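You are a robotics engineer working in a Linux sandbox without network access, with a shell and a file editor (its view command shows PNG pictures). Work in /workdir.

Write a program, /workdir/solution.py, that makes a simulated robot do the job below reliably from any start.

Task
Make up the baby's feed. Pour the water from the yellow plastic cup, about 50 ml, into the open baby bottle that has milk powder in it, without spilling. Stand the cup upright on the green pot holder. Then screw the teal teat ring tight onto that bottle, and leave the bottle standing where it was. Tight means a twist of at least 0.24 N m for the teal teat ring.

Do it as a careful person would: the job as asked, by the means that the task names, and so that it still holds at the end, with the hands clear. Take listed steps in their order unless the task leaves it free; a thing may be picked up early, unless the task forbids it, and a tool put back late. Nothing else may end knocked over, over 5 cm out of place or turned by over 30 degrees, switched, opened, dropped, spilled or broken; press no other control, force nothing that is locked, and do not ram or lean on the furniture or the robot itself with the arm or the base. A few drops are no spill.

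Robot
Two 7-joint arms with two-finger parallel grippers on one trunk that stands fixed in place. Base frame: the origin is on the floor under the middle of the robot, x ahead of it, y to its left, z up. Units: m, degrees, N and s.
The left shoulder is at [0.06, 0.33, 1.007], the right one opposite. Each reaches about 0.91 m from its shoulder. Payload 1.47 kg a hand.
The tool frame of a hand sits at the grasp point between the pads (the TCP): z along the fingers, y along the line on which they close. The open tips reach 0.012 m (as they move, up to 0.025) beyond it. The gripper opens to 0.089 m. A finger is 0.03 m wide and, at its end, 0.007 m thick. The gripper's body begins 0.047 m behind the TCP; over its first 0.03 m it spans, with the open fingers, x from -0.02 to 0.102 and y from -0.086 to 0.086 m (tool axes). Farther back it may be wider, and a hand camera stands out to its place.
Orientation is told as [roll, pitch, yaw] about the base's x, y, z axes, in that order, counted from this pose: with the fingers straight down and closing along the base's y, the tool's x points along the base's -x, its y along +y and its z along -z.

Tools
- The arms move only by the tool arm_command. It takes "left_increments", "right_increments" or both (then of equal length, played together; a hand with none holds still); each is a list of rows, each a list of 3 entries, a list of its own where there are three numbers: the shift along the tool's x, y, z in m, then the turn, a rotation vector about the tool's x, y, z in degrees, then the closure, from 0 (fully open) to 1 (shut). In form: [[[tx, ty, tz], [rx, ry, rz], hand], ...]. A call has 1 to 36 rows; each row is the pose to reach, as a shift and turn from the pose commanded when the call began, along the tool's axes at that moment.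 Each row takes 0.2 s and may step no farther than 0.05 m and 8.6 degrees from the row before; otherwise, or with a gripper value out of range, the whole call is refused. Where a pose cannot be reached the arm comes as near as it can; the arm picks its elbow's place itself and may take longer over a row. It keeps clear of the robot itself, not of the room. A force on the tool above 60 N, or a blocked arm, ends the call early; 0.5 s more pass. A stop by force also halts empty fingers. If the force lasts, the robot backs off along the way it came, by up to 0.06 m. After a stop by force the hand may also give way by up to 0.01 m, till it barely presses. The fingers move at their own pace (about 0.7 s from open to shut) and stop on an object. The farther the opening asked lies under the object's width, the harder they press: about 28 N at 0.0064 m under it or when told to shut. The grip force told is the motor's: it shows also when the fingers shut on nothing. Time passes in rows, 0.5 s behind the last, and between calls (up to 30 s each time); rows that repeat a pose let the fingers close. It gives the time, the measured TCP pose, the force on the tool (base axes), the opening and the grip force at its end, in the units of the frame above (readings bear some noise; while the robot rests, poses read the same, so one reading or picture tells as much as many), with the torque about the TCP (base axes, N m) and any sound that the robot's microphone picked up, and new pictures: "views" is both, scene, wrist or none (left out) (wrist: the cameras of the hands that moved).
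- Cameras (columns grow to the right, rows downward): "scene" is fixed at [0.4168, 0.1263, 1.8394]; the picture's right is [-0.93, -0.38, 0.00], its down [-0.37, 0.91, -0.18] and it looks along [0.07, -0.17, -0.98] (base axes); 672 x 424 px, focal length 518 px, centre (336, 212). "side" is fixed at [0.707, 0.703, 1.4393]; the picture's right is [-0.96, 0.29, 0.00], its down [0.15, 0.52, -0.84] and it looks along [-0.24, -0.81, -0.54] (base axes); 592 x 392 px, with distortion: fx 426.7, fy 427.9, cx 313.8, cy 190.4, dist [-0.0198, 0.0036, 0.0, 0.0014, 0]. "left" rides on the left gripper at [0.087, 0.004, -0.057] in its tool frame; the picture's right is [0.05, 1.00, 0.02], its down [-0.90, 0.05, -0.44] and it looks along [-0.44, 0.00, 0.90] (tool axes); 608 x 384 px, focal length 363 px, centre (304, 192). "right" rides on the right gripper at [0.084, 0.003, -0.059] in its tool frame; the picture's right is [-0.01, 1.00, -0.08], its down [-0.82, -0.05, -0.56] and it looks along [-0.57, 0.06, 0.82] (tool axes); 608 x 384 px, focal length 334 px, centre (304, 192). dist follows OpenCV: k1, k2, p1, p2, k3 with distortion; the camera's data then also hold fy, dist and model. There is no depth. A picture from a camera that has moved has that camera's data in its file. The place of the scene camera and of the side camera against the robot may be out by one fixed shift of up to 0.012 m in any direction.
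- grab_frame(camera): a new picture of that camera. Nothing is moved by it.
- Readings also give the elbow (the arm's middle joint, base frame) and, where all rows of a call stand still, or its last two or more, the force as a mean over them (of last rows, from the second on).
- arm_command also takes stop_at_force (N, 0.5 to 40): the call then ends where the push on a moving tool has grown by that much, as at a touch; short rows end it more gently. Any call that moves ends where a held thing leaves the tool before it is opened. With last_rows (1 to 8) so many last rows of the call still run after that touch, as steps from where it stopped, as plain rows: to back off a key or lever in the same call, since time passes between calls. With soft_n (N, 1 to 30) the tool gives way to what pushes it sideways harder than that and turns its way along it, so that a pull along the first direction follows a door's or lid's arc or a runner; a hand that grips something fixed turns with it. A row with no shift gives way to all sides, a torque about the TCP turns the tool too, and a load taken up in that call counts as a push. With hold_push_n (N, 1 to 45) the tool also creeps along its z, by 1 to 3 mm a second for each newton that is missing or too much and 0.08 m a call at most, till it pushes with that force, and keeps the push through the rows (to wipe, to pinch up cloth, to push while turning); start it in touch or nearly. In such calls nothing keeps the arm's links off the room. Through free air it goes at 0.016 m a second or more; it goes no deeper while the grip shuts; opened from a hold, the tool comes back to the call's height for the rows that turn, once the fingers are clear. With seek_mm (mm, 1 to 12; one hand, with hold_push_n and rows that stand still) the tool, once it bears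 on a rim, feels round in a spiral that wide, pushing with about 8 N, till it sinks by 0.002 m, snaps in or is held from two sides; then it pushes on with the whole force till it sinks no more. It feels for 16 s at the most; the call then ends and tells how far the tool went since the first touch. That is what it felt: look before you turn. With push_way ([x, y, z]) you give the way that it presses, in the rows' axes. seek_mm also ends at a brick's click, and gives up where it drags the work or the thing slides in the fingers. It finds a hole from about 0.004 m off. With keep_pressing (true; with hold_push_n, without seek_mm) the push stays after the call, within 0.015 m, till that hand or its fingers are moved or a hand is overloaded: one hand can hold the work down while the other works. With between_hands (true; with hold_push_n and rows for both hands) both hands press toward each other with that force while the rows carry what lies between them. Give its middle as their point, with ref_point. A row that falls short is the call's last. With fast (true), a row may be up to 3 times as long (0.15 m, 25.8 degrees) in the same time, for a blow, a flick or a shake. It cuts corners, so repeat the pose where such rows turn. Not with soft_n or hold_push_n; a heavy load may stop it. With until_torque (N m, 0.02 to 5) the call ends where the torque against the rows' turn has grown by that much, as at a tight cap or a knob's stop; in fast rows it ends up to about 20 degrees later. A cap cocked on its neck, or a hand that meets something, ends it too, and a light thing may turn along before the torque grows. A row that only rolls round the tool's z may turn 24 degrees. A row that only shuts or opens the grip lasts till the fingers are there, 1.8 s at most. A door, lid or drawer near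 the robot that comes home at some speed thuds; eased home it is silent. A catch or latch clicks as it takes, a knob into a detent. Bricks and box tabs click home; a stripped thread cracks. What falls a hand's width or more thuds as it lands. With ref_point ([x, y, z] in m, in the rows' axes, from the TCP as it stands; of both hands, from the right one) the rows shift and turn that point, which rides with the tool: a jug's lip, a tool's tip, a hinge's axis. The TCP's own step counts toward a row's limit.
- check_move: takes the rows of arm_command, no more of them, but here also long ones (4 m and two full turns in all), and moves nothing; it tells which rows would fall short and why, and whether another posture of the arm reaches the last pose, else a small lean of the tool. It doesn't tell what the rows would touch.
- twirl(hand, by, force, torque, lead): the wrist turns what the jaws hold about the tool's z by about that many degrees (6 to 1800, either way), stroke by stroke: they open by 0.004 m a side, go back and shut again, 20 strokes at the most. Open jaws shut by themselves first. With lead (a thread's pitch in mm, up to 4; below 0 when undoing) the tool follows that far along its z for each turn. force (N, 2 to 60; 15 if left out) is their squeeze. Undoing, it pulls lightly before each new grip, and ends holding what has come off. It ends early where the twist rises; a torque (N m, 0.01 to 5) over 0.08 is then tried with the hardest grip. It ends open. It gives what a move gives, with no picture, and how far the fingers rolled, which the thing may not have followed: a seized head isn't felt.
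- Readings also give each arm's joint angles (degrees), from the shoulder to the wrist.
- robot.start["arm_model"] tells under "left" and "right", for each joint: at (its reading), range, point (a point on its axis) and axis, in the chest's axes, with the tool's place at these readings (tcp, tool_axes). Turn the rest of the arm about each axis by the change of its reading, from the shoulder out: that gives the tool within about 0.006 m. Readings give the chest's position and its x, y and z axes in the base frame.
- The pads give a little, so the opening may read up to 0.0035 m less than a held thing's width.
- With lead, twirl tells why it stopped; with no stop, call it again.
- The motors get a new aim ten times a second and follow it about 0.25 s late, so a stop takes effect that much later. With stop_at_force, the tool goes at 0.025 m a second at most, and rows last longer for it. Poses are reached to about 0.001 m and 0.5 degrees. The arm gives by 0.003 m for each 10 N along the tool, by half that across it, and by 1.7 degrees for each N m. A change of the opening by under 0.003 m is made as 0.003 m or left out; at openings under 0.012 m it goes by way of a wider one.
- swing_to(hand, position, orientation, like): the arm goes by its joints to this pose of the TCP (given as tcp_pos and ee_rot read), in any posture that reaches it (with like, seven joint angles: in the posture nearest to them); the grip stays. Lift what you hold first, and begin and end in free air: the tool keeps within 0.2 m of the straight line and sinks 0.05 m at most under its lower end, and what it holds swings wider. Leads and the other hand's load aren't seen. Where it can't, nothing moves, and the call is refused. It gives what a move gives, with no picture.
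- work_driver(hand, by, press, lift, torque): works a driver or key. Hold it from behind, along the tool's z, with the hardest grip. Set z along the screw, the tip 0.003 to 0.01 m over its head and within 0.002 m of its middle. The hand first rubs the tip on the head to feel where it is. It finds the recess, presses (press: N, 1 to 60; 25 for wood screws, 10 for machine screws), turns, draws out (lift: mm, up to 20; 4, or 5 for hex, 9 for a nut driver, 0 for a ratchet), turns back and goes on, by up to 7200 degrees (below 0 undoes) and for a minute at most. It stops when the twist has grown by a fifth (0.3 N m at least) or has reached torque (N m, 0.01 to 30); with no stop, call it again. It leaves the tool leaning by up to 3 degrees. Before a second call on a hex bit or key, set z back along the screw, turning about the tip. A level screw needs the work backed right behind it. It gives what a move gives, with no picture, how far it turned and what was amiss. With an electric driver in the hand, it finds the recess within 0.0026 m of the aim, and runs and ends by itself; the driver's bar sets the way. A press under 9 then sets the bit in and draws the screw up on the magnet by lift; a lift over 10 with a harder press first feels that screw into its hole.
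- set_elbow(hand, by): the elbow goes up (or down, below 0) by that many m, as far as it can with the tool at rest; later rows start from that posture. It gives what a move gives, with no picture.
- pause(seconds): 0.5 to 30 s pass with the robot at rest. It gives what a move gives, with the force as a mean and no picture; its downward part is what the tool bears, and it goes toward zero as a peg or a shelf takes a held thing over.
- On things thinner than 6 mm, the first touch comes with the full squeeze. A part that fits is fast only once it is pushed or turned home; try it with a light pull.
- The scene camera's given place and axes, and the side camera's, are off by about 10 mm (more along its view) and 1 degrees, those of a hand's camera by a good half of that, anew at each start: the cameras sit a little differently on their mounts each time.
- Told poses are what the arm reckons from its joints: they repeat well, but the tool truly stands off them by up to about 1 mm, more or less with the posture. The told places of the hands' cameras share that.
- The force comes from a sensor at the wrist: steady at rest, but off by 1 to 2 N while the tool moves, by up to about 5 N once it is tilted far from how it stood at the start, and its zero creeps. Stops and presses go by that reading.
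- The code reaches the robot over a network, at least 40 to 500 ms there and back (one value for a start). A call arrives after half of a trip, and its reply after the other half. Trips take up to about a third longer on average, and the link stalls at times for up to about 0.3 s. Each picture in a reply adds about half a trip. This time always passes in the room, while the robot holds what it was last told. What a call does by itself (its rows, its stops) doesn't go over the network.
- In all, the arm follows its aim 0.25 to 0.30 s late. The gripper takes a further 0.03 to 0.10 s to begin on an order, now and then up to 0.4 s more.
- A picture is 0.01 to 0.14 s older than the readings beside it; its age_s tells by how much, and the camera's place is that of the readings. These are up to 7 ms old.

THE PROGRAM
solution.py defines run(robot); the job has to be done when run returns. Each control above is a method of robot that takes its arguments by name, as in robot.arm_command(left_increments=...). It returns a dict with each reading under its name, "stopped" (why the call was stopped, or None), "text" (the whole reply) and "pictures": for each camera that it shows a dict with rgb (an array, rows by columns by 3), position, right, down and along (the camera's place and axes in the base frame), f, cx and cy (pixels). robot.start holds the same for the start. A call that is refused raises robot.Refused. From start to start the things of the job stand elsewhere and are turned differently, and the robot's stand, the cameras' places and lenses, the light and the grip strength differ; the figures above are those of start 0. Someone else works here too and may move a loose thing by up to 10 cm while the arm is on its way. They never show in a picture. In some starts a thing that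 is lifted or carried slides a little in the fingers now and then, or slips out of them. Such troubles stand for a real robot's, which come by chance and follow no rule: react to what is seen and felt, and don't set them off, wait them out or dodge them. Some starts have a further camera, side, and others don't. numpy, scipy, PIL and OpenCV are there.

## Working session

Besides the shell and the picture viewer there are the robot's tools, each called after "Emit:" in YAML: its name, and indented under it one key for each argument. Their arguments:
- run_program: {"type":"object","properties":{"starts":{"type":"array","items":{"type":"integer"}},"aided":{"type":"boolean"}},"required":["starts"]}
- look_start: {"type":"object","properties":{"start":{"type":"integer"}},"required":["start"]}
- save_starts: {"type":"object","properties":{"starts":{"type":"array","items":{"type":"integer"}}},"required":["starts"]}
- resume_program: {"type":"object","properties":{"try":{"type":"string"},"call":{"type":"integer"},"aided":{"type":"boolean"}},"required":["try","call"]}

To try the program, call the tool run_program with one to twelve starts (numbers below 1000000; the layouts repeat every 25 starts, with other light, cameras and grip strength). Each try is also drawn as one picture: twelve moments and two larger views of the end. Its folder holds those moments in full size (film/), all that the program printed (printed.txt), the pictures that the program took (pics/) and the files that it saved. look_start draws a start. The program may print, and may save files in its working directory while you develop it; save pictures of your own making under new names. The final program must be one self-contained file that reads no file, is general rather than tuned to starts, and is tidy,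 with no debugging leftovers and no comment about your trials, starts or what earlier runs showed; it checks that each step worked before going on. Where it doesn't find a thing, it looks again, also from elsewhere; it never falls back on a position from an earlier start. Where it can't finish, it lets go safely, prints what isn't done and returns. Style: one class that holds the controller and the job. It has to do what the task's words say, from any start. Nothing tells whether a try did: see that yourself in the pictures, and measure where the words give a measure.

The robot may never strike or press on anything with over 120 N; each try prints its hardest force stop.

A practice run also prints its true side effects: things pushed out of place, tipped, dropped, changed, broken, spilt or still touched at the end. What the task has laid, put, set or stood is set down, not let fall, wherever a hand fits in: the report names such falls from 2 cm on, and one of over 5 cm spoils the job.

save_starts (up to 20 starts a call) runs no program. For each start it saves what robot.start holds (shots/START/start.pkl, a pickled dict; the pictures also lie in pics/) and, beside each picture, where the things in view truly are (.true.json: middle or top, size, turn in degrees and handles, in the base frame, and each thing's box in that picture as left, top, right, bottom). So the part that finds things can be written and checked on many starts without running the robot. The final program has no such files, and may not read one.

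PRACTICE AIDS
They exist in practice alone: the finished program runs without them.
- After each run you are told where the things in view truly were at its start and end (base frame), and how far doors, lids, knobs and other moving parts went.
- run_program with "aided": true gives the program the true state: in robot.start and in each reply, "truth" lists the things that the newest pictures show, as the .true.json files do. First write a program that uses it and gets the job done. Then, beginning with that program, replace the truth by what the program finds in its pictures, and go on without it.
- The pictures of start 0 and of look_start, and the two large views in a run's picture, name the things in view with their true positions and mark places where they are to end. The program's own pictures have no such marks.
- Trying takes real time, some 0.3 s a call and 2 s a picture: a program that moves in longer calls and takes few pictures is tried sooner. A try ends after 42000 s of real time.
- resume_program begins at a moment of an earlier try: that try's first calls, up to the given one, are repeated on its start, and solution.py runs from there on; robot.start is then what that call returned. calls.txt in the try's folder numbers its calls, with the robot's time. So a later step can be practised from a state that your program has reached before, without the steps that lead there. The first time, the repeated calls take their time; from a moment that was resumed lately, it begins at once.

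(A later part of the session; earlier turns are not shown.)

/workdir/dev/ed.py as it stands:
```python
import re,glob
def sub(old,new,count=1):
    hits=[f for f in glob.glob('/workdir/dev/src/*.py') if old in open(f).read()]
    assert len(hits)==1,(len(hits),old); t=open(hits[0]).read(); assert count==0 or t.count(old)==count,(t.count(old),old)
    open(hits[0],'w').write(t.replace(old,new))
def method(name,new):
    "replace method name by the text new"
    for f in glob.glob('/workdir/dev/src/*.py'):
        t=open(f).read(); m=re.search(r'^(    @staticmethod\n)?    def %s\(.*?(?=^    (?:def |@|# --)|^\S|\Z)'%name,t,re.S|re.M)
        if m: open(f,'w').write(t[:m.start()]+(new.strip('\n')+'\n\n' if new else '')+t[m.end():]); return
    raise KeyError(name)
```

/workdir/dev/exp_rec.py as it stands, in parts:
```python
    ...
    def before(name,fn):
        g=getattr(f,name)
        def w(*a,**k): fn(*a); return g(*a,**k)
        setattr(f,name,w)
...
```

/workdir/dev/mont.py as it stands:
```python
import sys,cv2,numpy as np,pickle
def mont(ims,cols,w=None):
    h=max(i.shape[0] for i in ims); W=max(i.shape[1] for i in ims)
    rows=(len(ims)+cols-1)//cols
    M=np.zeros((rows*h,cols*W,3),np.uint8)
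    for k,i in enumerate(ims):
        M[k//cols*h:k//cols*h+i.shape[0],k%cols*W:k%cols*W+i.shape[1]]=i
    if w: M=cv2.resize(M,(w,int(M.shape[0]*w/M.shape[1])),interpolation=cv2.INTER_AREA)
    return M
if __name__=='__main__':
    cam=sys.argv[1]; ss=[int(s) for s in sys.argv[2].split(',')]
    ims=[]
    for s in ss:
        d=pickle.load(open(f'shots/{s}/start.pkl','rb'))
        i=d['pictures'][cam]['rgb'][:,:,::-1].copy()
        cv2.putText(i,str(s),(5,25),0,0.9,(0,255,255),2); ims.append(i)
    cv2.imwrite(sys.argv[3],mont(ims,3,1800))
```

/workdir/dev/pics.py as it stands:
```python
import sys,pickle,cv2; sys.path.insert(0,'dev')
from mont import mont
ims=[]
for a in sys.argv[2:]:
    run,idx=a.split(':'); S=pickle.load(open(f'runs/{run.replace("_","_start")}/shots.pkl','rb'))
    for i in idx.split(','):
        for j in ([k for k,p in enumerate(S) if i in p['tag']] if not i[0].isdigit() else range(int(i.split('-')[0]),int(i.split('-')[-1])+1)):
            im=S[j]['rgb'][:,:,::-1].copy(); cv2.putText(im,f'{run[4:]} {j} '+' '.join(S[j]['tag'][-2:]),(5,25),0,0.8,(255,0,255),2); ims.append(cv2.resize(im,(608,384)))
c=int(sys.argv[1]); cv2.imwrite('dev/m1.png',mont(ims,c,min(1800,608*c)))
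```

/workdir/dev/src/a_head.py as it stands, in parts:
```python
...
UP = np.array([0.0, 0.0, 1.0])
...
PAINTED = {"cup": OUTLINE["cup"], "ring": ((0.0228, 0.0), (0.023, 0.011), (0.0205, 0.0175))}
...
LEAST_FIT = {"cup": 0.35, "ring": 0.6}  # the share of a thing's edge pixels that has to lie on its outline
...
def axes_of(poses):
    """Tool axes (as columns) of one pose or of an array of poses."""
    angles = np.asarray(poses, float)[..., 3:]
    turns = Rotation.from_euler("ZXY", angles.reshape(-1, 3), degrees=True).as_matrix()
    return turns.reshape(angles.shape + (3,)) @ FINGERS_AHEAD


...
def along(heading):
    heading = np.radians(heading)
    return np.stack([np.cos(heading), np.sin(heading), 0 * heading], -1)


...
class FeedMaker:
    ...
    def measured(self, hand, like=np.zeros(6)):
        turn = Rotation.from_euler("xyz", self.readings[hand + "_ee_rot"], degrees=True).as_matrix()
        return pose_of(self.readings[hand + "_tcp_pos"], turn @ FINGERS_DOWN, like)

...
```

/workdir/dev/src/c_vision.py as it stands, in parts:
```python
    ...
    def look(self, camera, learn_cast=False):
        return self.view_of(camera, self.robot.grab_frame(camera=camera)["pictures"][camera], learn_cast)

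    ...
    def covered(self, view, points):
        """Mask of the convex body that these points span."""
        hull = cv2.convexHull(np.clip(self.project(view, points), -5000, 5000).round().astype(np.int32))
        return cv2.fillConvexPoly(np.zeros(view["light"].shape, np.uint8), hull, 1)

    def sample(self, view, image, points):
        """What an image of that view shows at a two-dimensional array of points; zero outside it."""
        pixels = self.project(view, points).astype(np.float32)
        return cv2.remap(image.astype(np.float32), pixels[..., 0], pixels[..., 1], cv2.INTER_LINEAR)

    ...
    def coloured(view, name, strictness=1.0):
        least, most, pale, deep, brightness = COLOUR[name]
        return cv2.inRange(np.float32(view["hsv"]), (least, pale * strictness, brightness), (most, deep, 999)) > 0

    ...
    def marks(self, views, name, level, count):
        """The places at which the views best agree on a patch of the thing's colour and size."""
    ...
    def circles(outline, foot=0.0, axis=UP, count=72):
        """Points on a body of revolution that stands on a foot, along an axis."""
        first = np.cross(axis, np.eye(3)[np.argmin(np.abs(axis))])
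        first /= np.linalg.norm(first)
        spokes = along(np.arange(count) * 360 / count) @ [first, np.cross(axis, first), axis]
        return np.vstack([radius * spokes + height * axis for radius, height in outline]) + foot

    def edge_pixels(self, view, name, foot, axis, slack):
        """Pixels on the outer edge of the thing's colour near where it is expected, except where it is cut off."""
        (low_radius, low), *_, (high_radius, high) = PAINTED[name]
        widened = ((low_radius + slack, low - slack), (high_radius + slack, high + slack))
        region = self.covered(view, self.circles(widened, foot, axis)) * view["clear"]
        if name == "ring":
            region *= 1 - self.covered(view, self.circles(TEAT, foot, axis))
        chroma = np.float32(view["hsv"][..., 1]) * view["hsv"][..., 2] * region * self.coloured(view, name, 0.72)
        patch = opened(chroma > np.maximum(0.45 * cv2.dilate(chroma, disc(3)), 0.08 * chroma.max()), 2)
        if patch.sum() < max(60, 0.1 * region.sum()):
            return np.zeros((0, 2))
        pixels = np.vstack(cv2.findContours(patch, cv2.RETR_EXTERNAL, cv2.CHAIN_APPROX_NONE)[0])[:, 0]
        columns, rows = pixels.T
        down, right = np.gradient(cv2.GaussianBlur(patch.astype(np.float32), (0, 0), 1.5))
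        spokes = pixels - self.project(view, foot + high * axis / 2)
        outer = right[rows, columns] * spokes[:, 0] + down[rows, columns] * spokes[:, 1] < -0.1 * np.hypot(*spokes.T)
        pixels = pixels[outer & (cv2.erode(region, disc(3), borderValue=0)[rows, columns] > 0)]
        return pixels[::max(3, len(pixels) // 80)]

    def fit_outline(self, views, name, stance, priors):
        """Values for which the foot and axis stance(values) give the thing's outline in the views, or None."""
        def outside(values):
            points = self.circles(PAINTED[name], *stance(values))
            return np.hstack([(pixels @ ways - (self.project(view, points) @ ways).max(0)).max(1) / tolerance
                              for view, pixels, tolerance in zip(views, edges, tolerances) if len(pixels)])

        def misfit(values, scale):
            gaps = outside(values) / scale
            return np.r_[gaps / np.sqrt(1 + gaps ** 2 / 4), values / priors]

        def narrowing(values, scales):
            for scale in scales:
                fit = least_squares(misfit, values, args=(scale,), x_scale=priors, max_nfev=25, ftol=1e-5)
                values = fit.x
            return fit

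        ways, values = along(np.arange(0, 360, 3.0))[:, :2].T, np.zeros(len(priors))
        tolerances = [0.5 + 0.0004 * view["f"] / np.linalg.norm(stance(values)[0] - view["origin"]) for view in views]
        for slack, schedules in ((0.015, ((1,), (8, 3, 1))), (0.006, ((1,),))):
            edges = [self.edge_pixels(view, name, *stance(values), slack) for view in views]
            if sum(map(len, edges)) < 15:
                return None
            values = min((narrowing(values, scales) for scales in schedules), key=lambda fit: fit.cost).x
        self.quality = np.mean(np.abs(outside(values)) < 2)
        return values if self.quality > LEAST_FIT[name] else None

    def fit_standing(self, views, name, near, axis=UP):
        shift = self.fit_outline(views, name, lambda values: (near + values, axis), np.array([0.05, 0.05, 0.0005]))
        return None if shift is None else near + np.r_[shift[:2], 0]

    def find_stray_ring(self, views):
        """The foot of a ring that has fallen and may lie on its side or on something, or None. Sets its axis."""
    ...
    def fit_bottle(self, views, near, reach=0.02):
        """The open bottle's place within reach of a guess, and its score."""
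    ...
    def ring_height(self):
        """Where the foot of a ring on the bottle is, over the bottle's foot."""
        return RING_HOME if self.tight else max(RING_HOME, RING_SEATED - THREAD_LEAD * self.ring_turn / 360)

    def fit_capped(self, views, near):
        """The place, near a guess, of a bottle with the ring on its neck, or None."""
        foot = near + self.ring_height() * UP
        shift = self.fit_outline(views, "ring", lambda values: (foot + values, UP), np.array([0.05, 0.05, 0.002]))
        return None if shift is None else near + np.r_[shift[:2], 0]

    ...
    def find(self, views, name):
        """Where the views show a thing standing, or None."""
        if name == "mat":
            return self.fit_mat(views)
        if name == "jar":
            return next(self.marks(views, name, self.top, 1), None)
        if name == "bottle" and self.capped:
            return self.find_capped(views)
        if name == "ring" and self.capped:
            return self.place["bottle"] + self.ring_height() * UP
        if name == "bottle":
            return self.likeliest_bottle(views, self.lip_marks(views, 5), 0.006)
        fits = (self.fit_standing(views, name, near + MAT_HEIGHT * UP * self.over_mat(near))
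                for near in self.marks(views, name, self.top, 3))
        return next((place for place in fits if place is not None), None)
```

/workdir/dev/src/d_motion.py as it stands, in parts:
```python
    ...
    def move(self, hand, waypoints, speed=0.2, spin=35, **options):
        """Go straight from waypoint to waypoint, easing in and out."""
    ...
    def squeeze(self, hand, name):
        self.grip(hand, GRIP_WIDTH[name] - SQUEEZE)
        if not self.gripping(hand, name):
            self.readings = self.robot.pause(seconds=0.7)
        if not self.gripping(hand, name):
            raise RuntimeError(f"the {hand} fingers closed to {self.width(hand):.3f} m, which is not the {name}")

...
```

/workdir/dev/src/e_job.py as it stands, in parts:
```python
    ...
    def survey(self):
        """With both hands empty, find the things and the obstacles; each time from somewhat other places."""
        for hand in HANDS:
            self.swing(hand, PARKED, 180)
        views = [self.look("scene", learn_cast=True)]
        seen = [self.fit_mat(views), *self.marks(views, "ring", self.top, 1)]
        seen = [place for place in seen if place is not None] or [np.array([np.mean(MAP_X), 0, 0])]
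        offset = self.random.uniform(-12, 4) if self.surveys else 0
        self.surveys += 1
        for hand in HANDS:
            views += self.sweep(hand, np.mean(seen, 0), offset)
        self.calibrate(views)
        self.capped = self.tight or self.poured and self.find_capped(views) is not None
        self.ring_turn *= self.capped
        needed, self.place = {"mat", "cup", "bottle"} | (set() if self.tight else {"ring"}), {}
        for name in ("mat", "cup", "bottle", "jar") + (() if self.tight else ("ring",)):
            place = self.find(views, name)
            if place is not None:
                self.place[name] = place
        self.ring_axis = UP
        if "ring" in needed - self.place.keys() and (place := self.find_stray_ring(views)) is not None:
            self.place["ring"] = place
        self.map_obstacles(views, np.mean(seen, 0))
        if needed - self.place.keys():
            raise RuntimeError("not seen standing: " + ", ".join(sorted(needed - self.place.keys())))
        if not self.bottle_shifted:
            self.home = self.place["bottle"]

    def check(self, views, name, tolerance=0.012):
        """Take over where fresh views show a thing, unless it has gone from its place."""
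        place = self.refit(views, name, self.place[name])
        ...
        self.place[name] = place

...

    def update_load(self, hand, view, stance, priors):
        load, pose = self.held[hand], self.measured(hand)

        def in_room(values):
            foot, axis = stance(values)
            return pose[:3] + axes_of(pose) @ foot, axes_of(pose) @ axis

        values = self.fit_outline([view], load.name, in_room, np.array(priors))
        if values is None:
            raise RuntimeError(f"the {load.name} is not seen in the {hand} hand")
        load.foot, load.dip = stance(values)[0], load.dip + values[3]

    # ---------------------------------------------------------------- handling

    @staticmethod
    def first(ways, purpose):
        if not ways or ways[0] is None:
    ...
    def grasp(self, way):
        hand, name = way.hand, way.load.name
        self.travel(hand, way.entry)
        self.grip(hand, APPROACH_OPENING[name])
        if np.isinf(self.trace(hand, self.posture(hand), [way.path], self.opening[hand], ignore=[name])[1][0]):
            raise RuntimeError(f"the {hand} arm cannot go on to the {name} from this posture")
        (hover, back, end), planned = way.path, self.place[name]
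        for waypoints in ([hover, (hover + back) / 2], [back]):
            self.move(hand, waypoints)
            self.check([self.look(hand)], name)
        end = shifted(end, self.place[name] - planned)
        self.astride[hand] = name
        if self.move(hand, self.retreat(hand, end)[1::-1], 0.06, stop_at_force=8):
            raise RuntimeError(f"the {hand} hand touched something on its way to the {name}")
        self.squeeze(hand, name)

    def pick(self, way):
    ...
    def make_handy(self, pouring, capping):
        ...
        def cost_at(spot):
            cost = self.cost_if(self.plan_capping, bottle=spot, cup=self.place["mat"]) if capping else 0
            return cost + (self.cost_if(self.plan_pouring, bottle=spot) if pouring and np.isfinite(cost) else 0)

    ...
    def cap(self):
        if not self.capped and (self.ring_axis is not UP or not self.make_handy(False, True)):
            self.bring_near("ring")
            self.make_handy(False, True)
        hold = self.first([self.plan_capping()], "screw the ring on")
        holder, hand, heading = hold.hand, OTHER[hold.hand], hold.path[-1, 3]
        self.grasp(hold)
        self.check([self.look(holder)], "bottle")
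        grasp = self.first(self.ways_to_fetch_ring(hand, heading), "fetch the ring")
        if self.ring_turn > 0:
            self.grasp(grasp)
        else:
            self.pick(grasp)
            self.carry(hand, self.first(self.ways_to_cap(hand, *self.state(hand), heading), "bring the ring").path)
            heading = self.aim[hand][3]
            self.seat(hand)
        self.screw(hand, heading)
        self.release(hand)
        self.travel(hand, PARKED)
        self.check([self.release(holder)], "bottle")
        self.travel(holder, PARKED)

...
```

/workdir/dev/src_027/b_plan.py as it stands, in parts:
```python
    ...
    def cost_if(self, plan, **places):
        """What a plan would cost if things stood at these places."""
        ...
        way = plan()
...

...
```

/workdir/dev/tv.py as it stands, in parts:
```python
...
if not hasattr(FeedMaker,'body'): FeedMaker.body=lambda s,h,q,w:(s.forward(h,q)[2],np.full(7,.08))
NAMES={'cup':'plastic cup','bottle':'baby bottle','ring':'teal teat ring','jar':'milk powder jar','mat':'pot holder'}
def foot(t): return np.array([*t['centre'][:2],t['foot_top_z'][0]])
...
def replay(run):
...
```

```bash
cd /workdir; sed -n '/DISPLACED ring/,$p' runs/028_start1029/log.txt | cut -c1-170; sed -n '/seat call/,$p' runs/028_start1029/raw.txt | grep -v "^#" | head -34 | sed 's/\[ *-*[0-9]* *-*[0-9]* *-*[0-9]* *-*[0-9]* *-*[0-9]* *-*[0-9]* *-*[0-9]*\]//' | cut -c1-175
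```

```text
336 DISPLACED ring 330
336 grasp call 168 pic 59 bottle left 1.7 [-85.6   0.    8. ] [  12   21    6  130  105   70 -152]
348   refit bottle pic 59 [-0.1  0.8] err [-0.1  1.1] q0.84
349   refit bottle pic 60 [-0.2  1.1] err [-0.3  2.3] q0.85
355   grasp w48.8
355   refit bottle pic 61 [-0.4  0.3] err [-0.7  2.6] q0.79
355 grasp call 178 pic 62 ring right 1.5 [ 5.5  0.  90. ] [  5  23   0 102   0  53   0]
360   refit ring pic 62 None err None q0.79
360 clear_hands call 182 pic 63
430   map_obstacles top 0.8443 0.845 mat [815 160] [-5.  -0.5] cup [816 157] [0.  0.3] bottle [480 -30] [-0.4  0.4] jar [675  40] [-5.  1.] ring [ 568 -246] [-0.2 -0.3]
430 grasp call 229 pic 83 bottle left 1.6 [-85.6   0.    8. ] [  12   21    6  130  105   70 -152]
449   refit bottle pic 83 [ 0.1 -1.3] err [-0.3 -0.9] q0.85
451   refit bottle pic 84 [-0.3 -0.5] err [-0.7 -1.4] q0.84
456   grasp w48.8
456   refit bottle pic 85 [0.2 1.4] err [ 0.5 -0. ] q0.82
456 grasp call 239 pic 86 ring right 1.5 [24.3  0.  90. ] [  9  15   0 114   0  49 -14]
462   refit ring pic 86 [-0.3 -0.6] err [-0.5 -1. ] q1.00
463   refit ring pic 87 [-0.3  0.1] err [-0.8 -0.9] q1.00
469   grasp w44.9
478 seat call 249 pic 88
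478   update_load ring [ 7.4 -0.1 33.1] dip86.5 q1.0 w41.7 err [-0.2 -2.7  4.7] tilt 3.4/0
483   touch_down 9.6
488 EXTRA {'the right tool went since the first touch': [0.0002, 0.0034, -0.0068]}
488   update_load ring [ 6.8  0.2 34.9] dip86.9 q1.0 w41.7 err [-0.1 -2.4  3.2] tilt 0.1/5
490   update_load ring [ 6.6  0.3 35.2] dip88.1 q1.0 w41.7 err [ 0.  -1.7  2.7] tilt 1.3/4
494   touch_down 6.8
498 EXTRA {'the right tool went since the first touch': [-0.0006, 0.0013, -0.007]}
498   update_load ring [ 5.6  0.6 37.1] dip89.0 q1.0 w41.7 err [-0.5  0.5  0.8] tilt 0.7/0
500   update_load ring [ 5.5  0.3 37.9] dip90.8 q1.0 w41.7 err [-0.7  1.   0.3] tilt 1.2/0
504   touch_down 3.7
521 EXTRA {'the right tool went since the first touch': [0.0039, -0.0034, -0.0001]}
521   update_load ring [ 5.1  0.3 38.3] dip90.8 q1.0 w41.7 err [-0.8  2.1 -0.5] tilt 0.8/2
522   update_load ring [ 4.9  0.4 38.1] dip90.8 q1.0 w41.7 err [-0.8  2.1 -0.1] tilt 0.7/2
522 clear_hands call 271 pic 96
532   touch_down 0.8
537   refit ring pic 96 [0.6 0. ] err [-0.4  1. ] q1.00
605   map_obstacles top 0.8454 0.845 mat [814 160] [-6.4 -0.9] cup [815 156] [-0.2 -0.2] bottle [479 -29] [-0.8 -0. ] jar [670  40] [-10.   1.] ring [ 500 -231] [-0.5 -0.
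605 grasp call 325 pic 117 bottle left 1.7 [-100.6    0.     8. ] [   8   28    6  118   87   78 -146]
624   refit bottle pic 117 [0.  0.3] err [-0.8  0.3] q0.82
626   refit bottle pic 118 [0.1 1.1] err [-0.6  1.3] q0.88
631   grasp w50.3
631   refit bottle pic 119 [-0.6  0. ] err [-0.2  1.3] q0.79
631 grasp call 335 pic 120 ring right 1.5 [-17.3   0.   90. ] [ 12   4   0 129   0  46  30]
638   refit ring pic 120 [-0.3  0.1] err [-0.8  0. ] q1.00
640   refit ring pic 121 [-0.3 -0.2] err [-1.1 -0.2] q1.00
645   grasp w45.2
652 clear_hands call 344 pic 122
656 EXTRA {'heard': 'thud'}
672 end real 1409
252 480.0 arm_c r [0.4795, -0.0246, 0.9778] [0.1, 3.4, 94.4] [0.3, -0.9, -0.5] [0.14, 0.04, 0.0] 0.0417 27.5  
253 481.6 arm_c r [0.4795, -0.0248, 0.9755] [0.1, 3.4, 94.4] [0.7, -0.6, -0.2] [0.1, 0.11, 0.0] 0.0417 27.6  stopped in row 4 (right hand): the force on the tool changed by as
254 482.9 arm_c r [0.4794, -0.025, 0.9755] [0.1, 3.4, 94.4] [0.6, -0.8, 0.0] [0.11, 0.12, -0.01] 0.0417 27.7  stopped in row 3 (right hand): the force on the tool changed by a
255 487.9 arm_c r [0.4795, -0.0217, 0.9687] [0.1, 3.2, 94.4] [-0.1, -1.2, 0.1] [0.08, 0.1, -0.01] 0.0417 27.5  stopped in row 3 (right hand): it sank and bears again, or is he
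257 489.6 arm_c r [0.4797, -0.0217, 0.9885] [0.0, 3.2, 94.4] [0.5, -0.6, -0.9] [0.11, 0.09, -0.02] 0.0417 28.2  
259 491.0 arm_c r [0.4798, -0.0252, 0.9806] [0.0, 0.0, 94.5] [0.6, -0.6, -0.6] [0.1, 0.1, 0.0] 0.0417 28.3  
260 492.8 arm_c r [0.48, -0.0247, 0.9753] [0.0, 0.0, 94.5] [1.0, -0.5, 0.1] [0.12, 0.11, -0.01] 0.0417 28.2  stopped in row 6 (right hand): the force on the tool changed by as
261 494.1 arm_c r [0.4799, -0.025, 0.9753] [0.0, 0.1, 94.5] [0.5, -0.8, 0.2] [0.1, 0.11, 0.0] 0.0417 27.6  stopped in row 3 (right hand): the force on the tool changed by as m
262 498.4 arm_c r [0.4795, -0.0233, 0.9679] [-0.2, 0.4, 94.5] [0.7, -0.6, -0.6] [0.15, 0.1, 0.01] 0.0417 27.3  stopped in row 3 (right hand): it sank and bears again, or is he
264 500.1 arm_c r [0.4792, -0.0228, 0.9881] [-0.2, 0.4, 94.5] [0.5, -0.7, -0.6] [0.12, 0.09, -0.01] 0.0417 28.3  
266 501.4 arm_c r [0.48, -0.0321, 0.9839] [0.2, -0.2, 94.5] [0.6, -0.4, -0.8] [0.08, 0.11, 0.0] 0.0417 28.0  
267 503.5 arm_c r [0.4801, -0.032, 0.9749] [0.2, -0.2, 94.6] [0.5, -1.0, 0.3] [0.12, 0.08, -0.01] 0.0417 27.7  stopped in row 7 (right hand): the force on the tool changed by 
268 520.8 arm_c r [0.4842, -0.0352, 0.9748] [-0.1, -0.1, 93.0] [1.3, -0.3, 2.1] [0.15, 0.13, 0.0] 0.0417 27.5  
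270 522.5 arm_c r [0.4843, -0.0354, 0.994] [-0.1, -0.1, 93.0] [0.7, -0.6, -0.8] [0.13, 0.11, -0.02] 0.0417 28.1  
272 526.0 arm_c r [0.5004, -0.2254, 1.0063] [0.1, 0.2, 93.0] [0.6, -0.8, -0.8] [0.14, 0.11, 0.0] 0.0417 28.1  
273 528.3 arm_c r [0.5008, -0.2247, 0.9065] [0.1, 0.2, 93.0] [0.8, -0.8, -0.7] [0.14, 0.13, 0.0] 0.0417 28.5  
274 531.8 arm_c r [0.5004, -0.2247, 0.8833] [0.1, 0.2, 93.0] [0.7, -0.9, -0.2] [0.16, 0.12, -0.01] 0.0417 28.2  stopped in row 14 (right hand): the force on the tool changed b
275 533.0 arm_c r [0.5004, -0.2247, 0.8833] [0.1, 0.2, 93.0] [0.7, -1.0, -0.5] [0.17, 0.12, -0.01] 0.07 0.1  
276 535.1 arm_c r [0.5006, -0.225, 0.9536] [0.1, 0.2, 93.0] [0.7, -1.0, -0.4] [0.16, 0.12, -0.01] 0.07 0.0  
278 537.0 arm_c r [0.5004, -0.2251, 1.0747] [0.0, 0.2, 93.0] [0.8, -0.7, -0.9] [0.13, 0.13, -0.01] 0.07 0.1  
279 539.2 swing r [0.4414, -0.458, 1.185] [-6.4, 4.8, 111.1] [0.8, -0.7, -0.6] [0.12, 0.12, 0.01] 0.07 0.0  
280 541.0 swing r [0.2679, -0.579, 1.276] [-0.1, 16.1, 130.1] [1.2, -0.7, -0.6] [0.12, 0.16, -0.02] 0.07 0.0  
281 542.3 arm_c l [0.48, -0.0251, 0.8959] [0.7, 82.3, 95.0] [-1.4, -1.2, -0.5] [-0.04, -0.02, 0.21] 0.0801 0.0  
282 544.4 arm_c l [0.4743, 0.0445, 0.9051] [0.7, 82.3, 95.0] [-1.5, -1.1, -0.5] [-0.03, -0.02, 0.25] 0.0801 0.0  
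284 546.7 arm_c l [0.4744, 0.0448, 1.074] [0.5, 82.3, 94.8] [-1.4, -1.2, -0.9] [-0.08, -0.02, 0.23] 0.0801 0.0  
285 549.1 swing l [0.4771, 0.301, 1.1538] [29.2, 36.7, 151.9] [0.1, -0.7, -0.1] [0.08, 0.01, 0.02] 0.0801 0.1  
286 551.2 swing l [0.2689, 0.5788, 1.2757] [0.1, 16.0, -129.7] [0.9, -0.1, -0.1] [0.03, 0.11, 0.04] 0.0801 0.1  
288 553.2 swing l [0.485, 0.5527, 1.2702] [-0.1, 42.1, -152.5] [1.0, 0.1, 0.0] [0.02, 0.11, 0.04] 0.0801 0.1  
290 554.7 swing l [0.636, 0.4066, 1.269] [0.0, 41.9, -172.4] [1.5, -0.1, -0.2] [0.04, 0.15, 0.03] 0.0801 0.0  
292 557.1 swing l [0.6763, 0.2611, 1.1998] [0.2, 29.9, 118.7] [0.5, -0.4, -0.3] [0.04, 0.06, -0.02] 0.0801 0.1  
294 559.5 swing l [0.706, 0.116, 1.2696] [0.3, 37.8, 161.8] [0.6, -0.1, -0.4] [0.01, 0.05, 0.0] 0.0801 0.0  
296 562.3 swing l [0.4427, 0.1567, 1.2] [-0.3, 55.0, 155.4] [0.7, -0.4, -0.1] [0.05, 0.06, 0.0] 0.0801 0.1  
298 565.5 swing l [0.5801, -0.0253, 1.1705] [0.2, 15.1, -169.4] [0.9, -0.7, 0.1] [0.11, 0.14, 0.04] 0.0801 0.0  
300 567.7 swing l [0.4464, -0.0747, 1.2493] [-0.2, 38.2, 133.4] [0.3, -0.6, -0.7] [0.04, -0.01, 0.04] 0.0801 0.0  
```

```bash
cd /workdir && cat > dev/raw.sh <<'E'
awk -v a=$2 -v b=$3 '$1!="#" && $2>=a && $2<=b' runs/$(echo $1|sed s/_/_start/)/raw.txt | sed 's/\[ *-*[0-9]* *-*[0-9]* *-*[0-9]* *-*[0-9]* *-*[0-9]* *-*[0-9]* *-*[0-9]*\]//; s/,//g; s/stopped in //' | cut -c1-165
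E
sh dev/raw.sh 028_1029 643 657; sh dev/raw.sh 028_1029 468 479; cat > dev/t1.py <<'E'
import sys; sys.path.insert(0,'dev')
from tv import *
R=sorted(glob.glob('runs/02[678]*/map.pkl'))[int(sys.argv[1])::2]
for r in R:
    f=replay(r[5:-8].replace('start','')); I=[i for i,p in enumerate(f.S) if p['tag'][-1]=='seat']
    if not I: continue
    i=I[0]; views=[f.view(i),f.view(i+1)]; h=views[1]['camera']; P=f.measured(h); t=f.T['teal teat ring']; rf=foot(t)
    for view in views: view["clear"] *= 1 - f.covered(view, f.circles(PAINTED["ring"], rf))
    true=foot(f.T['baby bottle']); near=np.r_[true[:2],f.top]
    F=[f.fit_bottle(views,near+rise*UP,.005) for rise in np.linspace(-.003,.003,7)]
    k=np.argmax([s for p,s in F])
    print(r[5:-8],[int(s*100) for p,s in F],'best',(F[k][0]-true)*1e3,'zero',(F[3][0]-true)*1e3,'each',[((f.fit_bottle([v],near,.005)[0]-true)[:2]*1e3).round(1).tolist() for v in views],'%.2f'%f.quality,flush=True)
E
export OMP_NUM_THREADS=1; (python dev/t1.py 0 > /tmp/m1.txt 2>&1 & python dev/t1.py 1 > /tmp/m2.txt 2>&1; wait); cat /tmp/m1.txt /tmp/m2.txt | sed s/start//; python dev/pics.py 3 028_1029:88-90
```

```text
342 643.9 arm_c r [0.4997 -0.231 0.8682] [0.2 -0.1 162.7] [0.7 -0.7 -0.7] [0.12 0.12 0.01] 0.07 0.1  
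343 645.2 arm_c r [0.5001 -0.2308 0.8689] [0.2 0.0 162.8] [0.7 0.2 1.4] [0.15 0.08 0.02] 0.0452 27.5  
344 652.4 arm_c r [0.4785 -0.0278 0.9885] [-0.1 0.1 89.5] [0.6 -0.7 -0.8] [0.13 0.09 0.0] 0.0352 15.9  
345 653.5 arm_c r [0.4787 -0.0275 0.988] [-0.1 0.1 89.4] [0.7 -0.6 -0.7] [0.11 0.12 0.0] 0.0704 0.1  
346 655.6 arm_c r [0.4785 -0.0279 1.0582] [-0.1 0.1 89.5] [0.7 -0.8 -0.6] [0.13 0.11 0.0] 0.0704 0.1  
348 656.7 arm_c r [0.4788 -0.0276 1.0753] [-0.1 0.1 89.5] [0.5 -0.7 -0.9] [0.13 0.07 -0.01] 0.0704 0.1  
247 468.8 arm_c r [0.5683 -0.2471 0.8688] [0.0 0.2 -155.5] [0.1 -1.0 2.7] [0.03 0.13 -0.01] 0.0449 28.3  
248 476.8 arm_c r [0.4873 -0.1202 0.9867] [-0.1 0.1 94.5] [0.2 -0.9 -0.7] [0.15 0.04 -0.01] 0.0417 28.1  
249 478.3 arm_c r [0.48 -0.0307 0.9868] [-0.1 0.1 94.5] [0.4 -0.8 -0.7] [0.14 0.06 0.01] 0.0417 27.7  
026_1017 [53, 74, 79, 80, 85, 66, 32] best [-0.7 -0.8  1.7] zero [-0.4 -0.9  0.7] each [[0.6, -0.8], [-0.2, 0.4]] 0.57
026_1021 [69, 63, 69, 81, 84, 83, 54] best [ 0.2 -0.1  1.3] zero [1.  0.8 0.3] each [[1.2, 0.6], [-0.8, 0.6]] 0.60
026_1023 [58, 74, 81, 83, 83, 81, 56] best [-0.1  0.6  1.1] zero [-0.8  0.6  0.1] each [[-0.8, 0.6], [0.4, 0.6]] 0.66
026_1031 [61, 66, 57, 76, 79, 76, 52] best [-0.4 -1.   0.1] zero [-0.6  0.6 -0.9] each [[-1.2, 2.0], [-0.2, -2.0]] 0.54
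026_1049 [77, 78, 79, 79, 81, 81, 80] best [ 0.3 -0.1  2.2] zero [ 0.5 -0.1  1.2] each [[2.0, 0.2], [0.6, -0.2]] 0.63
027_1027 [65, 63, 62, 64, 73, 79, 82] best [-0.8 -1.2  2.8] zero [ 1.  -1.  -0.2] each [[-1.8, -2.6], [0.8, 1.1]] 0.58
027_1029 [72, 67, 70, 78, 80, 82, 84] best [ 0.4 -0.4  2.7] zero [-0.2 -0.3 -0.3] each [[1.7, 0.3], [-1.5, -0.9]] 0.55
027_1032 [54, 54, 52, 53, 53, 66, 65] best [0.6 0.2 1.1] zero [ 0.6  2.2 -0.9] each [[-1.0, -3.4], [0.6, 2.1]] 0.48
027_1035 [69, 70, 76, 81, 80, 83, 82] best [-0.2 -0.3  1.5] zero [-0.2  1.3 -0.5] each [[1.0, -1.4], [-0.5, 1.1]] 0.59
027_1045 [71, 79, 82, 85, 81, 62, 50] best [ 0.6 -1.4  0.6] zero [ 0.6 -1.4  0.6] each [[1.4, -0.8], [0.4, -1.4]] 0.66
028_1023 [69, 67, 73, 79, 77, 80, 74] best [0.2 0.2 2.1] zero [-0.2 -1.4  0.1] each [[0.0, 1.6], [-1.1, -1.6]] 0.57
028_1029 [39, 38, 37, 35, 35, 34, 30] best [-0.4 -2.4 -2.9] zero [ 0.2 -0.9  0.1] each [[0.2, -0.9], [-6.2, -5.2]] 0.09
028_1033 [69, 63, 71, 80, 81, 63, 43] best [-0.5  0.4  2.1] zero [0.2 0.2 1.1] each [[0.7, -0.1], [-0.2, 0.1]] 0.56
028_1045 [79, 83, 84, 86, 79, 55, 52] best [ 0.9 -0.8  0.6] zero [ 0.9 -0.8  0.6] each [[1.1, -0.7], [1.6, -1.2]] 0.70
026_1016 [69, 72, 80, 82, 83, 76, 53] best [-0.6  0.4  1.1] zero [-0.6  0.1  0.1] each [[0.1, 0.4], [-1.0, 0.6]] 0.61
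026_1018 [69, 69, 66, 61, 76, 79, 65] best [-0.8  0.2  1.6] zero [-0.1 -1.2 -0.4] each [[-0.2, -2.4], [-0.4, 0.4]] 0.51
026_1022 [70, 62, 64, 77, 79, 82, 77] best [ 0.9 -0.6  1.5] zero [-0.8 -0.4 -0.5] each [[1.6, -0.2], [0.1, 0.1]] 0.56
026_1026 [66, 63, 73, 80, 84, 83, 70] best [-0.1 -0.2  1.1] zero [ 0.3 -0.7  0.1] each [[0.8, -0.6], [-0.8, 1.4]] 0.61
026_1040 [57, 54, 61, 68, 73, 76, 77] best [-0.2  0.2  1.8] zero [-0.2 -0.2 -1.2] each [[2.1, 1.1], [-0.4, -2.0]] 0.50
027_1013 [69, 66, 67, 72, 77, 81, 80] best [ 0.4 -0.9  2.2] zero [-0.6 -0.4  0.2] each [[1.4, -0.5], [-1.6, -0.3]] 0.55
027_1028 [60, 71, 75, 78, 81, 81, 67] best [-0.4 -0.2  1.9] zero [ 0.1 -0.4 -0.1] each [[0.6, -1.4], [-0.8, -1.6]] 0.55
027_1030 [67, 65, 57, 77, 82, 82, 63] best [-0.4  0.2 -0.4] zero [ 0.2  0.2 -1.4] each [[0.6, -0.2], [-1.6, 1.8]] 0.52
027_1033 [64, 64, 76, 82, 79, 56, 38] best [0.4 0.4 1.5] zero [0.4 0.4 1.5] each [[0.4, 0.6], [-0.1, 0.2]] 0.57
027_1044 [62, 76, 80, 80, 61, 45, 32] best [-0.9  0.7 -0.5] zero [-1.6  0.4  0.5] each [[-3.0, 0.4], [-1.6, 0.4]] 0.59
028_1021 [76, 74, 61, 85, 88, 85, 59] best [-0.5 -0.1  1.4] zero [0.3 0.4 0.4] each [[0.6, -1.4], [0.2, 0.6]] 0.58
028_1030 [73, 70, 59, 78, 80, 80, 70] best [-0.4  0.   0.7] zero [-0.5  0.5 -1.3] each [[1.1, -0.8], [-0.4, 0.5]] 0.52
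```

View /workdir/dev/m1.png

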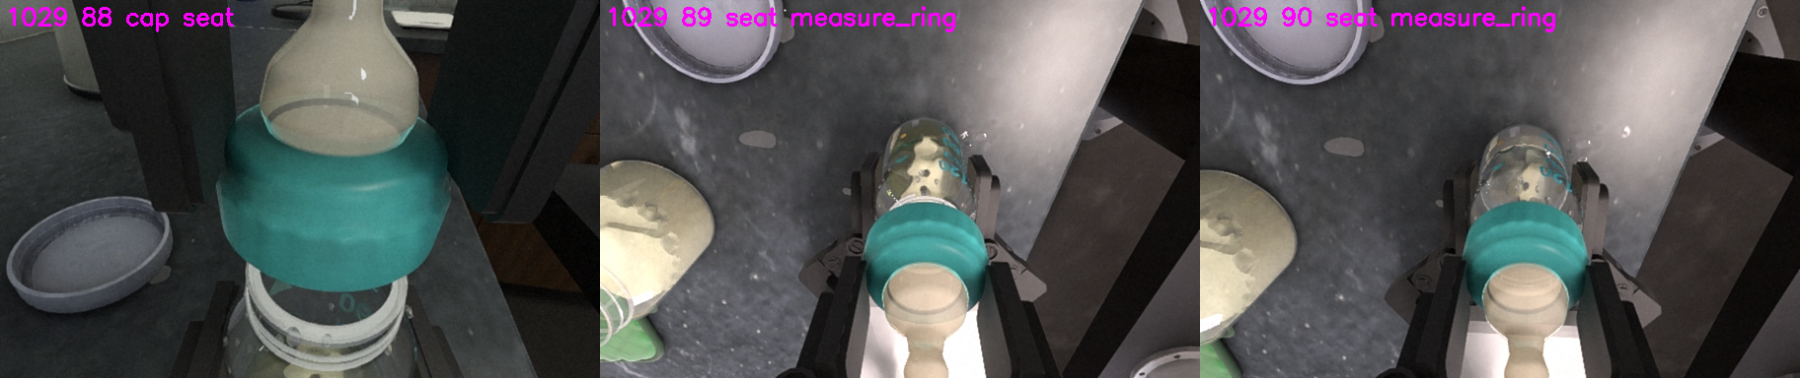

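```bash
cd /workdir && for r in 1044 1028 1031 1032; do echo == $r; sed -n '/clear_hands/,$p' runs/028_start$r/log.txt | grep -v "  grasp w\|EXTRA" | sed 's/map_obstacles.* bottle/map bottle/; s/jar.*ring/ring/; s/call [0-9]* //' | tr -s ' ' | cut -c1-120 | head -24; done
```

```text
== 1044
94 clear_hands pic 21
155 map bottle [ 782 -174] [-1.1 -0.3] ring [ 468 -262] [3. 6.3]
155 shift pic 41 bottle [580. -30. 854.8]
155 grasp pic 41 bottle right 1.4 [-32.8 0. 55. ] [ 9 42 14 73 -48 51 77]
178 refit bottle pic 41 [0.3 0.6] err [-0.9 0.3] q0.81
179 refit bottle pic 42 [0.2 0.2] err [-0.6 0.5] q0.86
194 touch_down 0.0
198 refit bottle pic 43 [-0.5 0.7] err [-0.5 0.7] q0.90
203 clear_hands pic 44
254 find ring None
254 map bottle [579 -30] [-0.2 -0.5] ring [ 481 -251] [15.5 17.9]
254 shift pic 63 ring [ 480. -250. 853.9]
254 grasp pic 63 ring right 1.1 [-133.1 0. 110. ] [ 5 -11 1 147 26 30 117]
272 refit ring pic 63 [0.2 0.5] err [15.7 18.4] q1.00
274 refit ring pic 64 [0.2 0.1] err [15.9 18.5] q0.98
294 touch_down 0.2
300 refit ring pic 65 [-11.3 14.7] err [ 0.7 -0.3] q1.00
303 clear_hands pic 66
359 map bottle [579 -30] [-0.1 -0.1] ring [ 468 -235] [ 0.2 -0.6]
359 clear_hands pic 85
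372 end real 411
== 1028
108 clear_hands pic 21
177 map bottle [ 559 -134] [-1.7 -0.3] ring [558 16] [ 6.1 -2.2]
177 grasp pic 41 bottle left 2.3 [-27.9 0. 8. ] [ 49 27 0 116 -152 48 164]
200 refit bottle pic 41 [ 2.1 -1. ] err [ 0.5 -1.2] q0.83
202 refit bottle pic 42 [-0.5 -0.5] err [-0. -1.7] q0.67
207 refit bottle pic 43 [ 0.6 -0.5] err [ 0.6 -1.2] q0.84
207 grasp pic 44 ring right 1.4 [94.8 0. 90. ] [ 34 31 0 89 0 58 -60]
217 refit ring pic 44 None err None q0.84
217 clear_hands pic 45
295 map bottle [ 559 -135] [-0.8 -0.1] ring [558 13] [ 6. -5.5]
295 grasp pic 65 bottle left 2.5 [-28. 0. 8.] [ 49 27 0 116 -152 48 164]
318 refit bottle pic 65 [ 2.1 -0.5] err [ 1.4 -0.6] q0.83
320 refit bottle pic 66 [-0.6 -0.5] err [ 0.8 -1.2] q0.68
326 refit bottle pic 67 [ 1.2 -0.6] err [ 2. -0.8] q0.84
326 grasp pic 68 ring right 1.3 [79.6 0. 90. ] [ 34 31 0 90 0 58 -45]
333 refit ring pic 68 None err None q0.84
333 clear_hands pic 69
408 map bottle [ 559 -135] [-0.8 0.2] ring [557 15] [ 5.6 -3.6]
408 grasp pic 89 bottle left 2.4 [-28. 0. 8.] [ 49 27 0 116 -152 48 164]
432 refit bottle pic 89 [ 1.4 -0.3] err [ 0.6 -0.1] q0.82
434 refit bottle pic 90 [-1.2 -0.3] err [-0.6 -0.4] q0.68
439 refit bottle pic 91 [ 1.3 -0.1] err [0.7 0.5] q0.83
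439 grasp pic 92 ring right 1.4 [49.7 0. 90. ] [ 34 31 0 89 0 58 -15]
446 refit ring pic 92 None err None q0.48
== 1031
115 clear_hands pic 21
121 clear_hands pic 22
123 clear_hands pic 22
193 map bottle [715 515] [-0.8 0.9] ring [579 204] [-7.3 -7.6]
193 shift pic 41 bottle [460. 210. 852.2]
193 grasp pic 41 bottle left 0.6 [90.8 0. 20. ] [ 6 52 -5 70 -66 80 121]
215 refit bottle pic 41 [ 0.8 -0.5] err [0. 0.4] q0.86
216 refit bottle pic 42 [-1. -0.4] err [-1. -0.] q0.86
234 touch_down 0.4
240 refit bottle pic 43 [ 0.1 -0.1] err [ 0.1 -0.1] q0.90
247 grasp pic 44 bottle right 1.6 [8.4 0. 8. ] [ 76 35 -8 105 -105 62 143]
258 refit bottle pic 44 [-0.3 1.3] err [-0.2 1.2] q0.85
260 refit bottle pic 45 [ 0.6 -0.8] err [0.4 0.4] q0.85
266 refit bottle pic 46 [1.2 1. ] err [1.6 0.4] q0.86
266 grasp pic 47 ring left 1.2 [-13.6 0. 90. ] [ 13 17 0 109 0 52 0]
273 refit ring pic 47 None err None q0.86
273 clear_hands pic 48
355 map bottle [459 211] [-0.2 0.3] ring [581 203] [-5.1 -8.2]
355 grasp pic 68 bottle right 1.6 [23.5 0. 8. ] [ 70 29 -6 113 -127 54 153]
376 refit bottle pic 68 [0.3 0.3] err [0.1 0.5] q0.87
378 refit bottle pic 69 [ 0.1 -0. ] err [0.2 0.5] q0.85
384 refit bottle pic 70 [1. 1.] err [1.2 0.5] q0.86
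384 grasp pic 71 ring left 1.2 [-13.6 0. 90. ] [ 13 18 0 109 0 52 0]
392 refit ring pic 71 None err None q0.86
== 1032
92 clear_hands pic 21
155 map bottle [ 515 -113] [ 0.1 -0.1] ring [ 468 -327] [ 4.4 -15.8]
155 grasp pic 41 bottle left 1.9 [0.8 0. 8. ] [ 68 31 -7 113 -105 64 147]
178 refit bottle pic 41 [ 1.4 -0.1] err [ 1.5 -0.2] q0.76
179 refit bottle pic 42 [0.3 0.9] err [1.8 0.7] q0.79
185 refit bottle pic 43 [ 1.8 -0.8] err [ 2.6 -0.1] q0.55
185 grasp pic 44 ring right 1.6 [30.3 0. 90. ] [ 0 -3 0 138 0 45 -30]
190 refit ring pic 44 None err None q0.55
190 clear_hands pic 45
255 map bottle [ 515 -113] [-0.2 -0.2] ring [ 468 -329] [ 4.5 -17.9]
255 grasp pic 65 bottle left 1.9 [0.8 0. 0. ] [ 70 34 -8 113 -109 73 151]
278 refit bottle pic 65 [2.2 1. ] err [2. 0.7] q0.65
280 refit bottle pic 66 [2.1 0.3] err [4.2 1. ] q0.81
285 refit bottle pic 67 [14.2 -4.8] err [18.4 -4.8] q0.71
285 clear_hands pic 68
347 map bottle [ 515 -112] [-0. -0.6] ring [ 467 -329] [ 3.8 -17.5]
347 grasp pic 88 bottle left 1.9 [0.8 0. 0. ] [ 70 33 -8 113 -109 73 151]
370 refit bottle pic 88 [0.6 0.1] err [ 0.6 -0.5] q0.66
372 refit bottle pic 89 [ 0.5 -0.1] err [ 1.1 -0.6] q0.82
377 refit bottle pic 90 [ 0.7 -1.8] err [ 1.8 -1.4] q0.66
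377 grasp pic 91 ring right 1.2 [15.1 0. 90. ] [ 0 -3 0 138 0 45 -15]
384 refit ring pic 91 None err None q0.66
384 clear_hands pic 92
397 end real 441
```

```bash
cd /workdir && export OMP_NUM_THREADS=1 OPENBLAS_NUM_THREADS=1; cat > dev/e1.py <<'E'
import sys; sys.path.insert(0,'dev')
from ed import *
sub('''        """Values for which the foot and axis stance(values) give the thing's outline in the views, or None."""''',
'''        """Values for which the foot and axis stance(values) give the thing's outline in the views, or None.

        Also gives how many edge pixels bear them out.
        """''')
sub('''            if sum(map(len, edges)) < 15:
                return None
''','''            if sum(map(len, edges)) < 15:
                return None, 0
''')
sub('''        self.quality = np.mean(np.abs(outside(values)) < 2)
        return values if self.quality > LEAST_FIT[name] else None''','''        on_outline = np.abs(outside(values)) < 2
        self.quality = on_outline.mean()
        return (values, on_outline.sum()) if on_outline.mean() > LEAST_FIT[name] else (None, 0)''')
sub('shift = self.fit_outline(views, name,','shift, _ = self.fit_outline(views, name,')
sub('shift = self.fit_outline(views, "ring",','shift, _ = self.fit_outline(views, "ring",')
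method('find_stray_ring','''
    def find_ring(self, views):
        """The foot of the loose ring, which may also lie on its side or on something, or None. Sets its axis."""
        def stance(values):
            axis = Rotation.from_rotvec(values[3:]).apply(guess)
            return middle + values[:3] - 0.009 * axis, axis

        sideways = along(np.arange(0, 360, 15)) * np.sin(RING_LYING) + UP * np.cos(RING_LYING)
        teats = [(view["white"] > np.median(view["white"]) + 0.3) & ~self.coloured(view, "ring") for view in views]
        fits = []
        for near in self.marks(views, "ring", self.top + 0.008, 3):
            reaches = near + 0.016 * UP + sideways[:, None] * [[0.016], [0.022], [0.028]]
            teat = sideways[sum(self.sample(view, mask, reaches).sum(1) for view, mask in zip(views, teats)).argmax()]
            for middle, guess in ((near, UP), (near + 0.012 * UP, UP), (near + 0.016 * UP, teat)):
                values, support = self.fit_outline(views, "ring", stance, np.array([0.05, 0.05, 0.01, 0.3, 0.3, 0.3]))
                if support:
                    fits.append((support, *stance(values)))
        self.score = [(int(s), int(np.degrees(np.arccos(a[2]))), round((p[2] - self.top) * 1e3)) for s, p, a in fits]
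        _, foot, axis = max(fits, key=lambda fit: fit[0], default=(0, None, UP))
        self.ring_axis = UP if axis[2] > 0.97 else axis
        if foot is not None and self.ring_axis is UP and foot[2] < self.top + 0.003:
            return self.fit_standing(views, "ring", np.r_[foot[:2], self.top])
        return foot
''')
sub('''        if name == "ring" and self.capped:
            return self.place["bottle"] + self.ring_height() * UP
''','''        if name == "ring":
            return self.place["bottle"] + self.ring_height() * UP if self.capped else self.find_ring(views)
''')
sub('''        self.ring_axis = UP
        if "ring" in needed - self.place.keys() and (place := self.find_stray_ring(views)) is not None:
            self.place["ring"] = place
''','')
method('update_load','''
    def update_load(self, hand, view, stance, priors):
        """Fit how the load sits; once it has clearly slid, without holding it to where it sat before."""
        def in_room(values):
            foot, axis = stance(values)
            return pose[:3] + axes_of(pose) @ foot, axes_of(pose) @ axis

        load, pose = self.held[hand], self.measured(hand)
        for freedom in (1, 3, 3):
            values, _ = self.fit_outline([view], load.name, in_room, np.multiply(priors, (freedom, 1, freedom, 1)))
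            if values is None:
                raise RuntimeError(f"the {load.name} is not seen in the {hand} hand")
            load.foot, load.dip = stance(values)[0], load.dip + values[3]
            if np.linalg.norm(values[:3]) < 0.002:
                break
''')
sub('''        (hover, back, end), planned = way.path, self.place[name]
        for waypoints in ([hover, (hover + back) / 2], [back]):
            self.move(hand, waypoints)
            self.check([self.look(hand)], name)
''','''        (hover, back, end), planned, views = way.path, self.place[name], []
        for waypoints in ([hover, (hover + back) / 2], [back]):
            self.move(hand, waypoints)
            views.append(self.look(hand))
            self.check(views[-1:], name)
        self.check(views, name)
''')
sub('''        self.check([self.look(holder)], "bottle")
''','')
sub('''            raise RuntimeError(f"the {hand} hand touched something on its way to the {name}")
        self.squeeze(hand, name)
''','''            raise RuntimeError(f"the {hand} hand touched something on its way to the {name}")
        self.squeeze(hand, name)
''')
sub('''            cost = self.cost_if(self.plan_capping, bottle=spot, cup=self.place["mat"]) if capping else 0
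''','''            cup = self.place["mat" if pouring else "cup"]
            cost = self.cost_if(self.plan_capping, bottle=spot, cup=cup) if capping else 0
''')
E
python dev/e1.py; cat > dev/t1.py <<'E'
import sys; sys.path.insert(0,'dev')
from tv import *
def surveys(f): return [i for i,p in enumerate(f.S) if p['tag'][-1]=='survey']
R=sorted(glob.glob('runs/02[8]*/map.pkl'))[int(sys.argv[1])::2]
for r in R:
    f=replay(r[5:-8].replace('start',''))
    for i in surveys(f)[:3 if r[14:-8] in('1044','1028','1031','1032') else 2]:
        V=[f.view(j) for j in range(i,i+19)]; t=time.time(); p=f.find_ring(V); T=f.T['teal teat ring']
        print(r[14:-8],i,f.score,None if p is None else (p+f.ring_axis*.027-T['centre'])*1e3,T['tilt'],'%.1fs'%(time.time()-t),flush=True)
E
(python dev/t1.py 0 > /tmp/m1.txt 2>&1 & python dev/t1.py 1 > /tmp/m2.txt 2>&1; wait); cat /tmp/m1.txt /tmp/m2.txt
```

```text
Traceback (most recent call last):
  File "/workdir/dev/t1.py", line 8, in <module>
    V=[f.view(j) for j in range(i,i+19)]; t=time.time(); p=f.find_ring(V); T=f.T['teal teat ring']
                                                           ~~~~~~~~~~~^^^
  File "<string>", line 834, in find_ring
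NameError: name 'RING_LYING' is not defined
Traceback (most recent call last):
  File "/workdir/dev/t1.py", line 8, in <module>
    V=[f.view(j) for j in range(i,i+19)]; t=time.time(); p=f.find_ring(V); T=f.T['teal teat ring']
                                                           ~~~~~~~~~~~^^^
  File "<string>", line 834, in find_ring
NameError: name 'RING_LYING' is not defined
```

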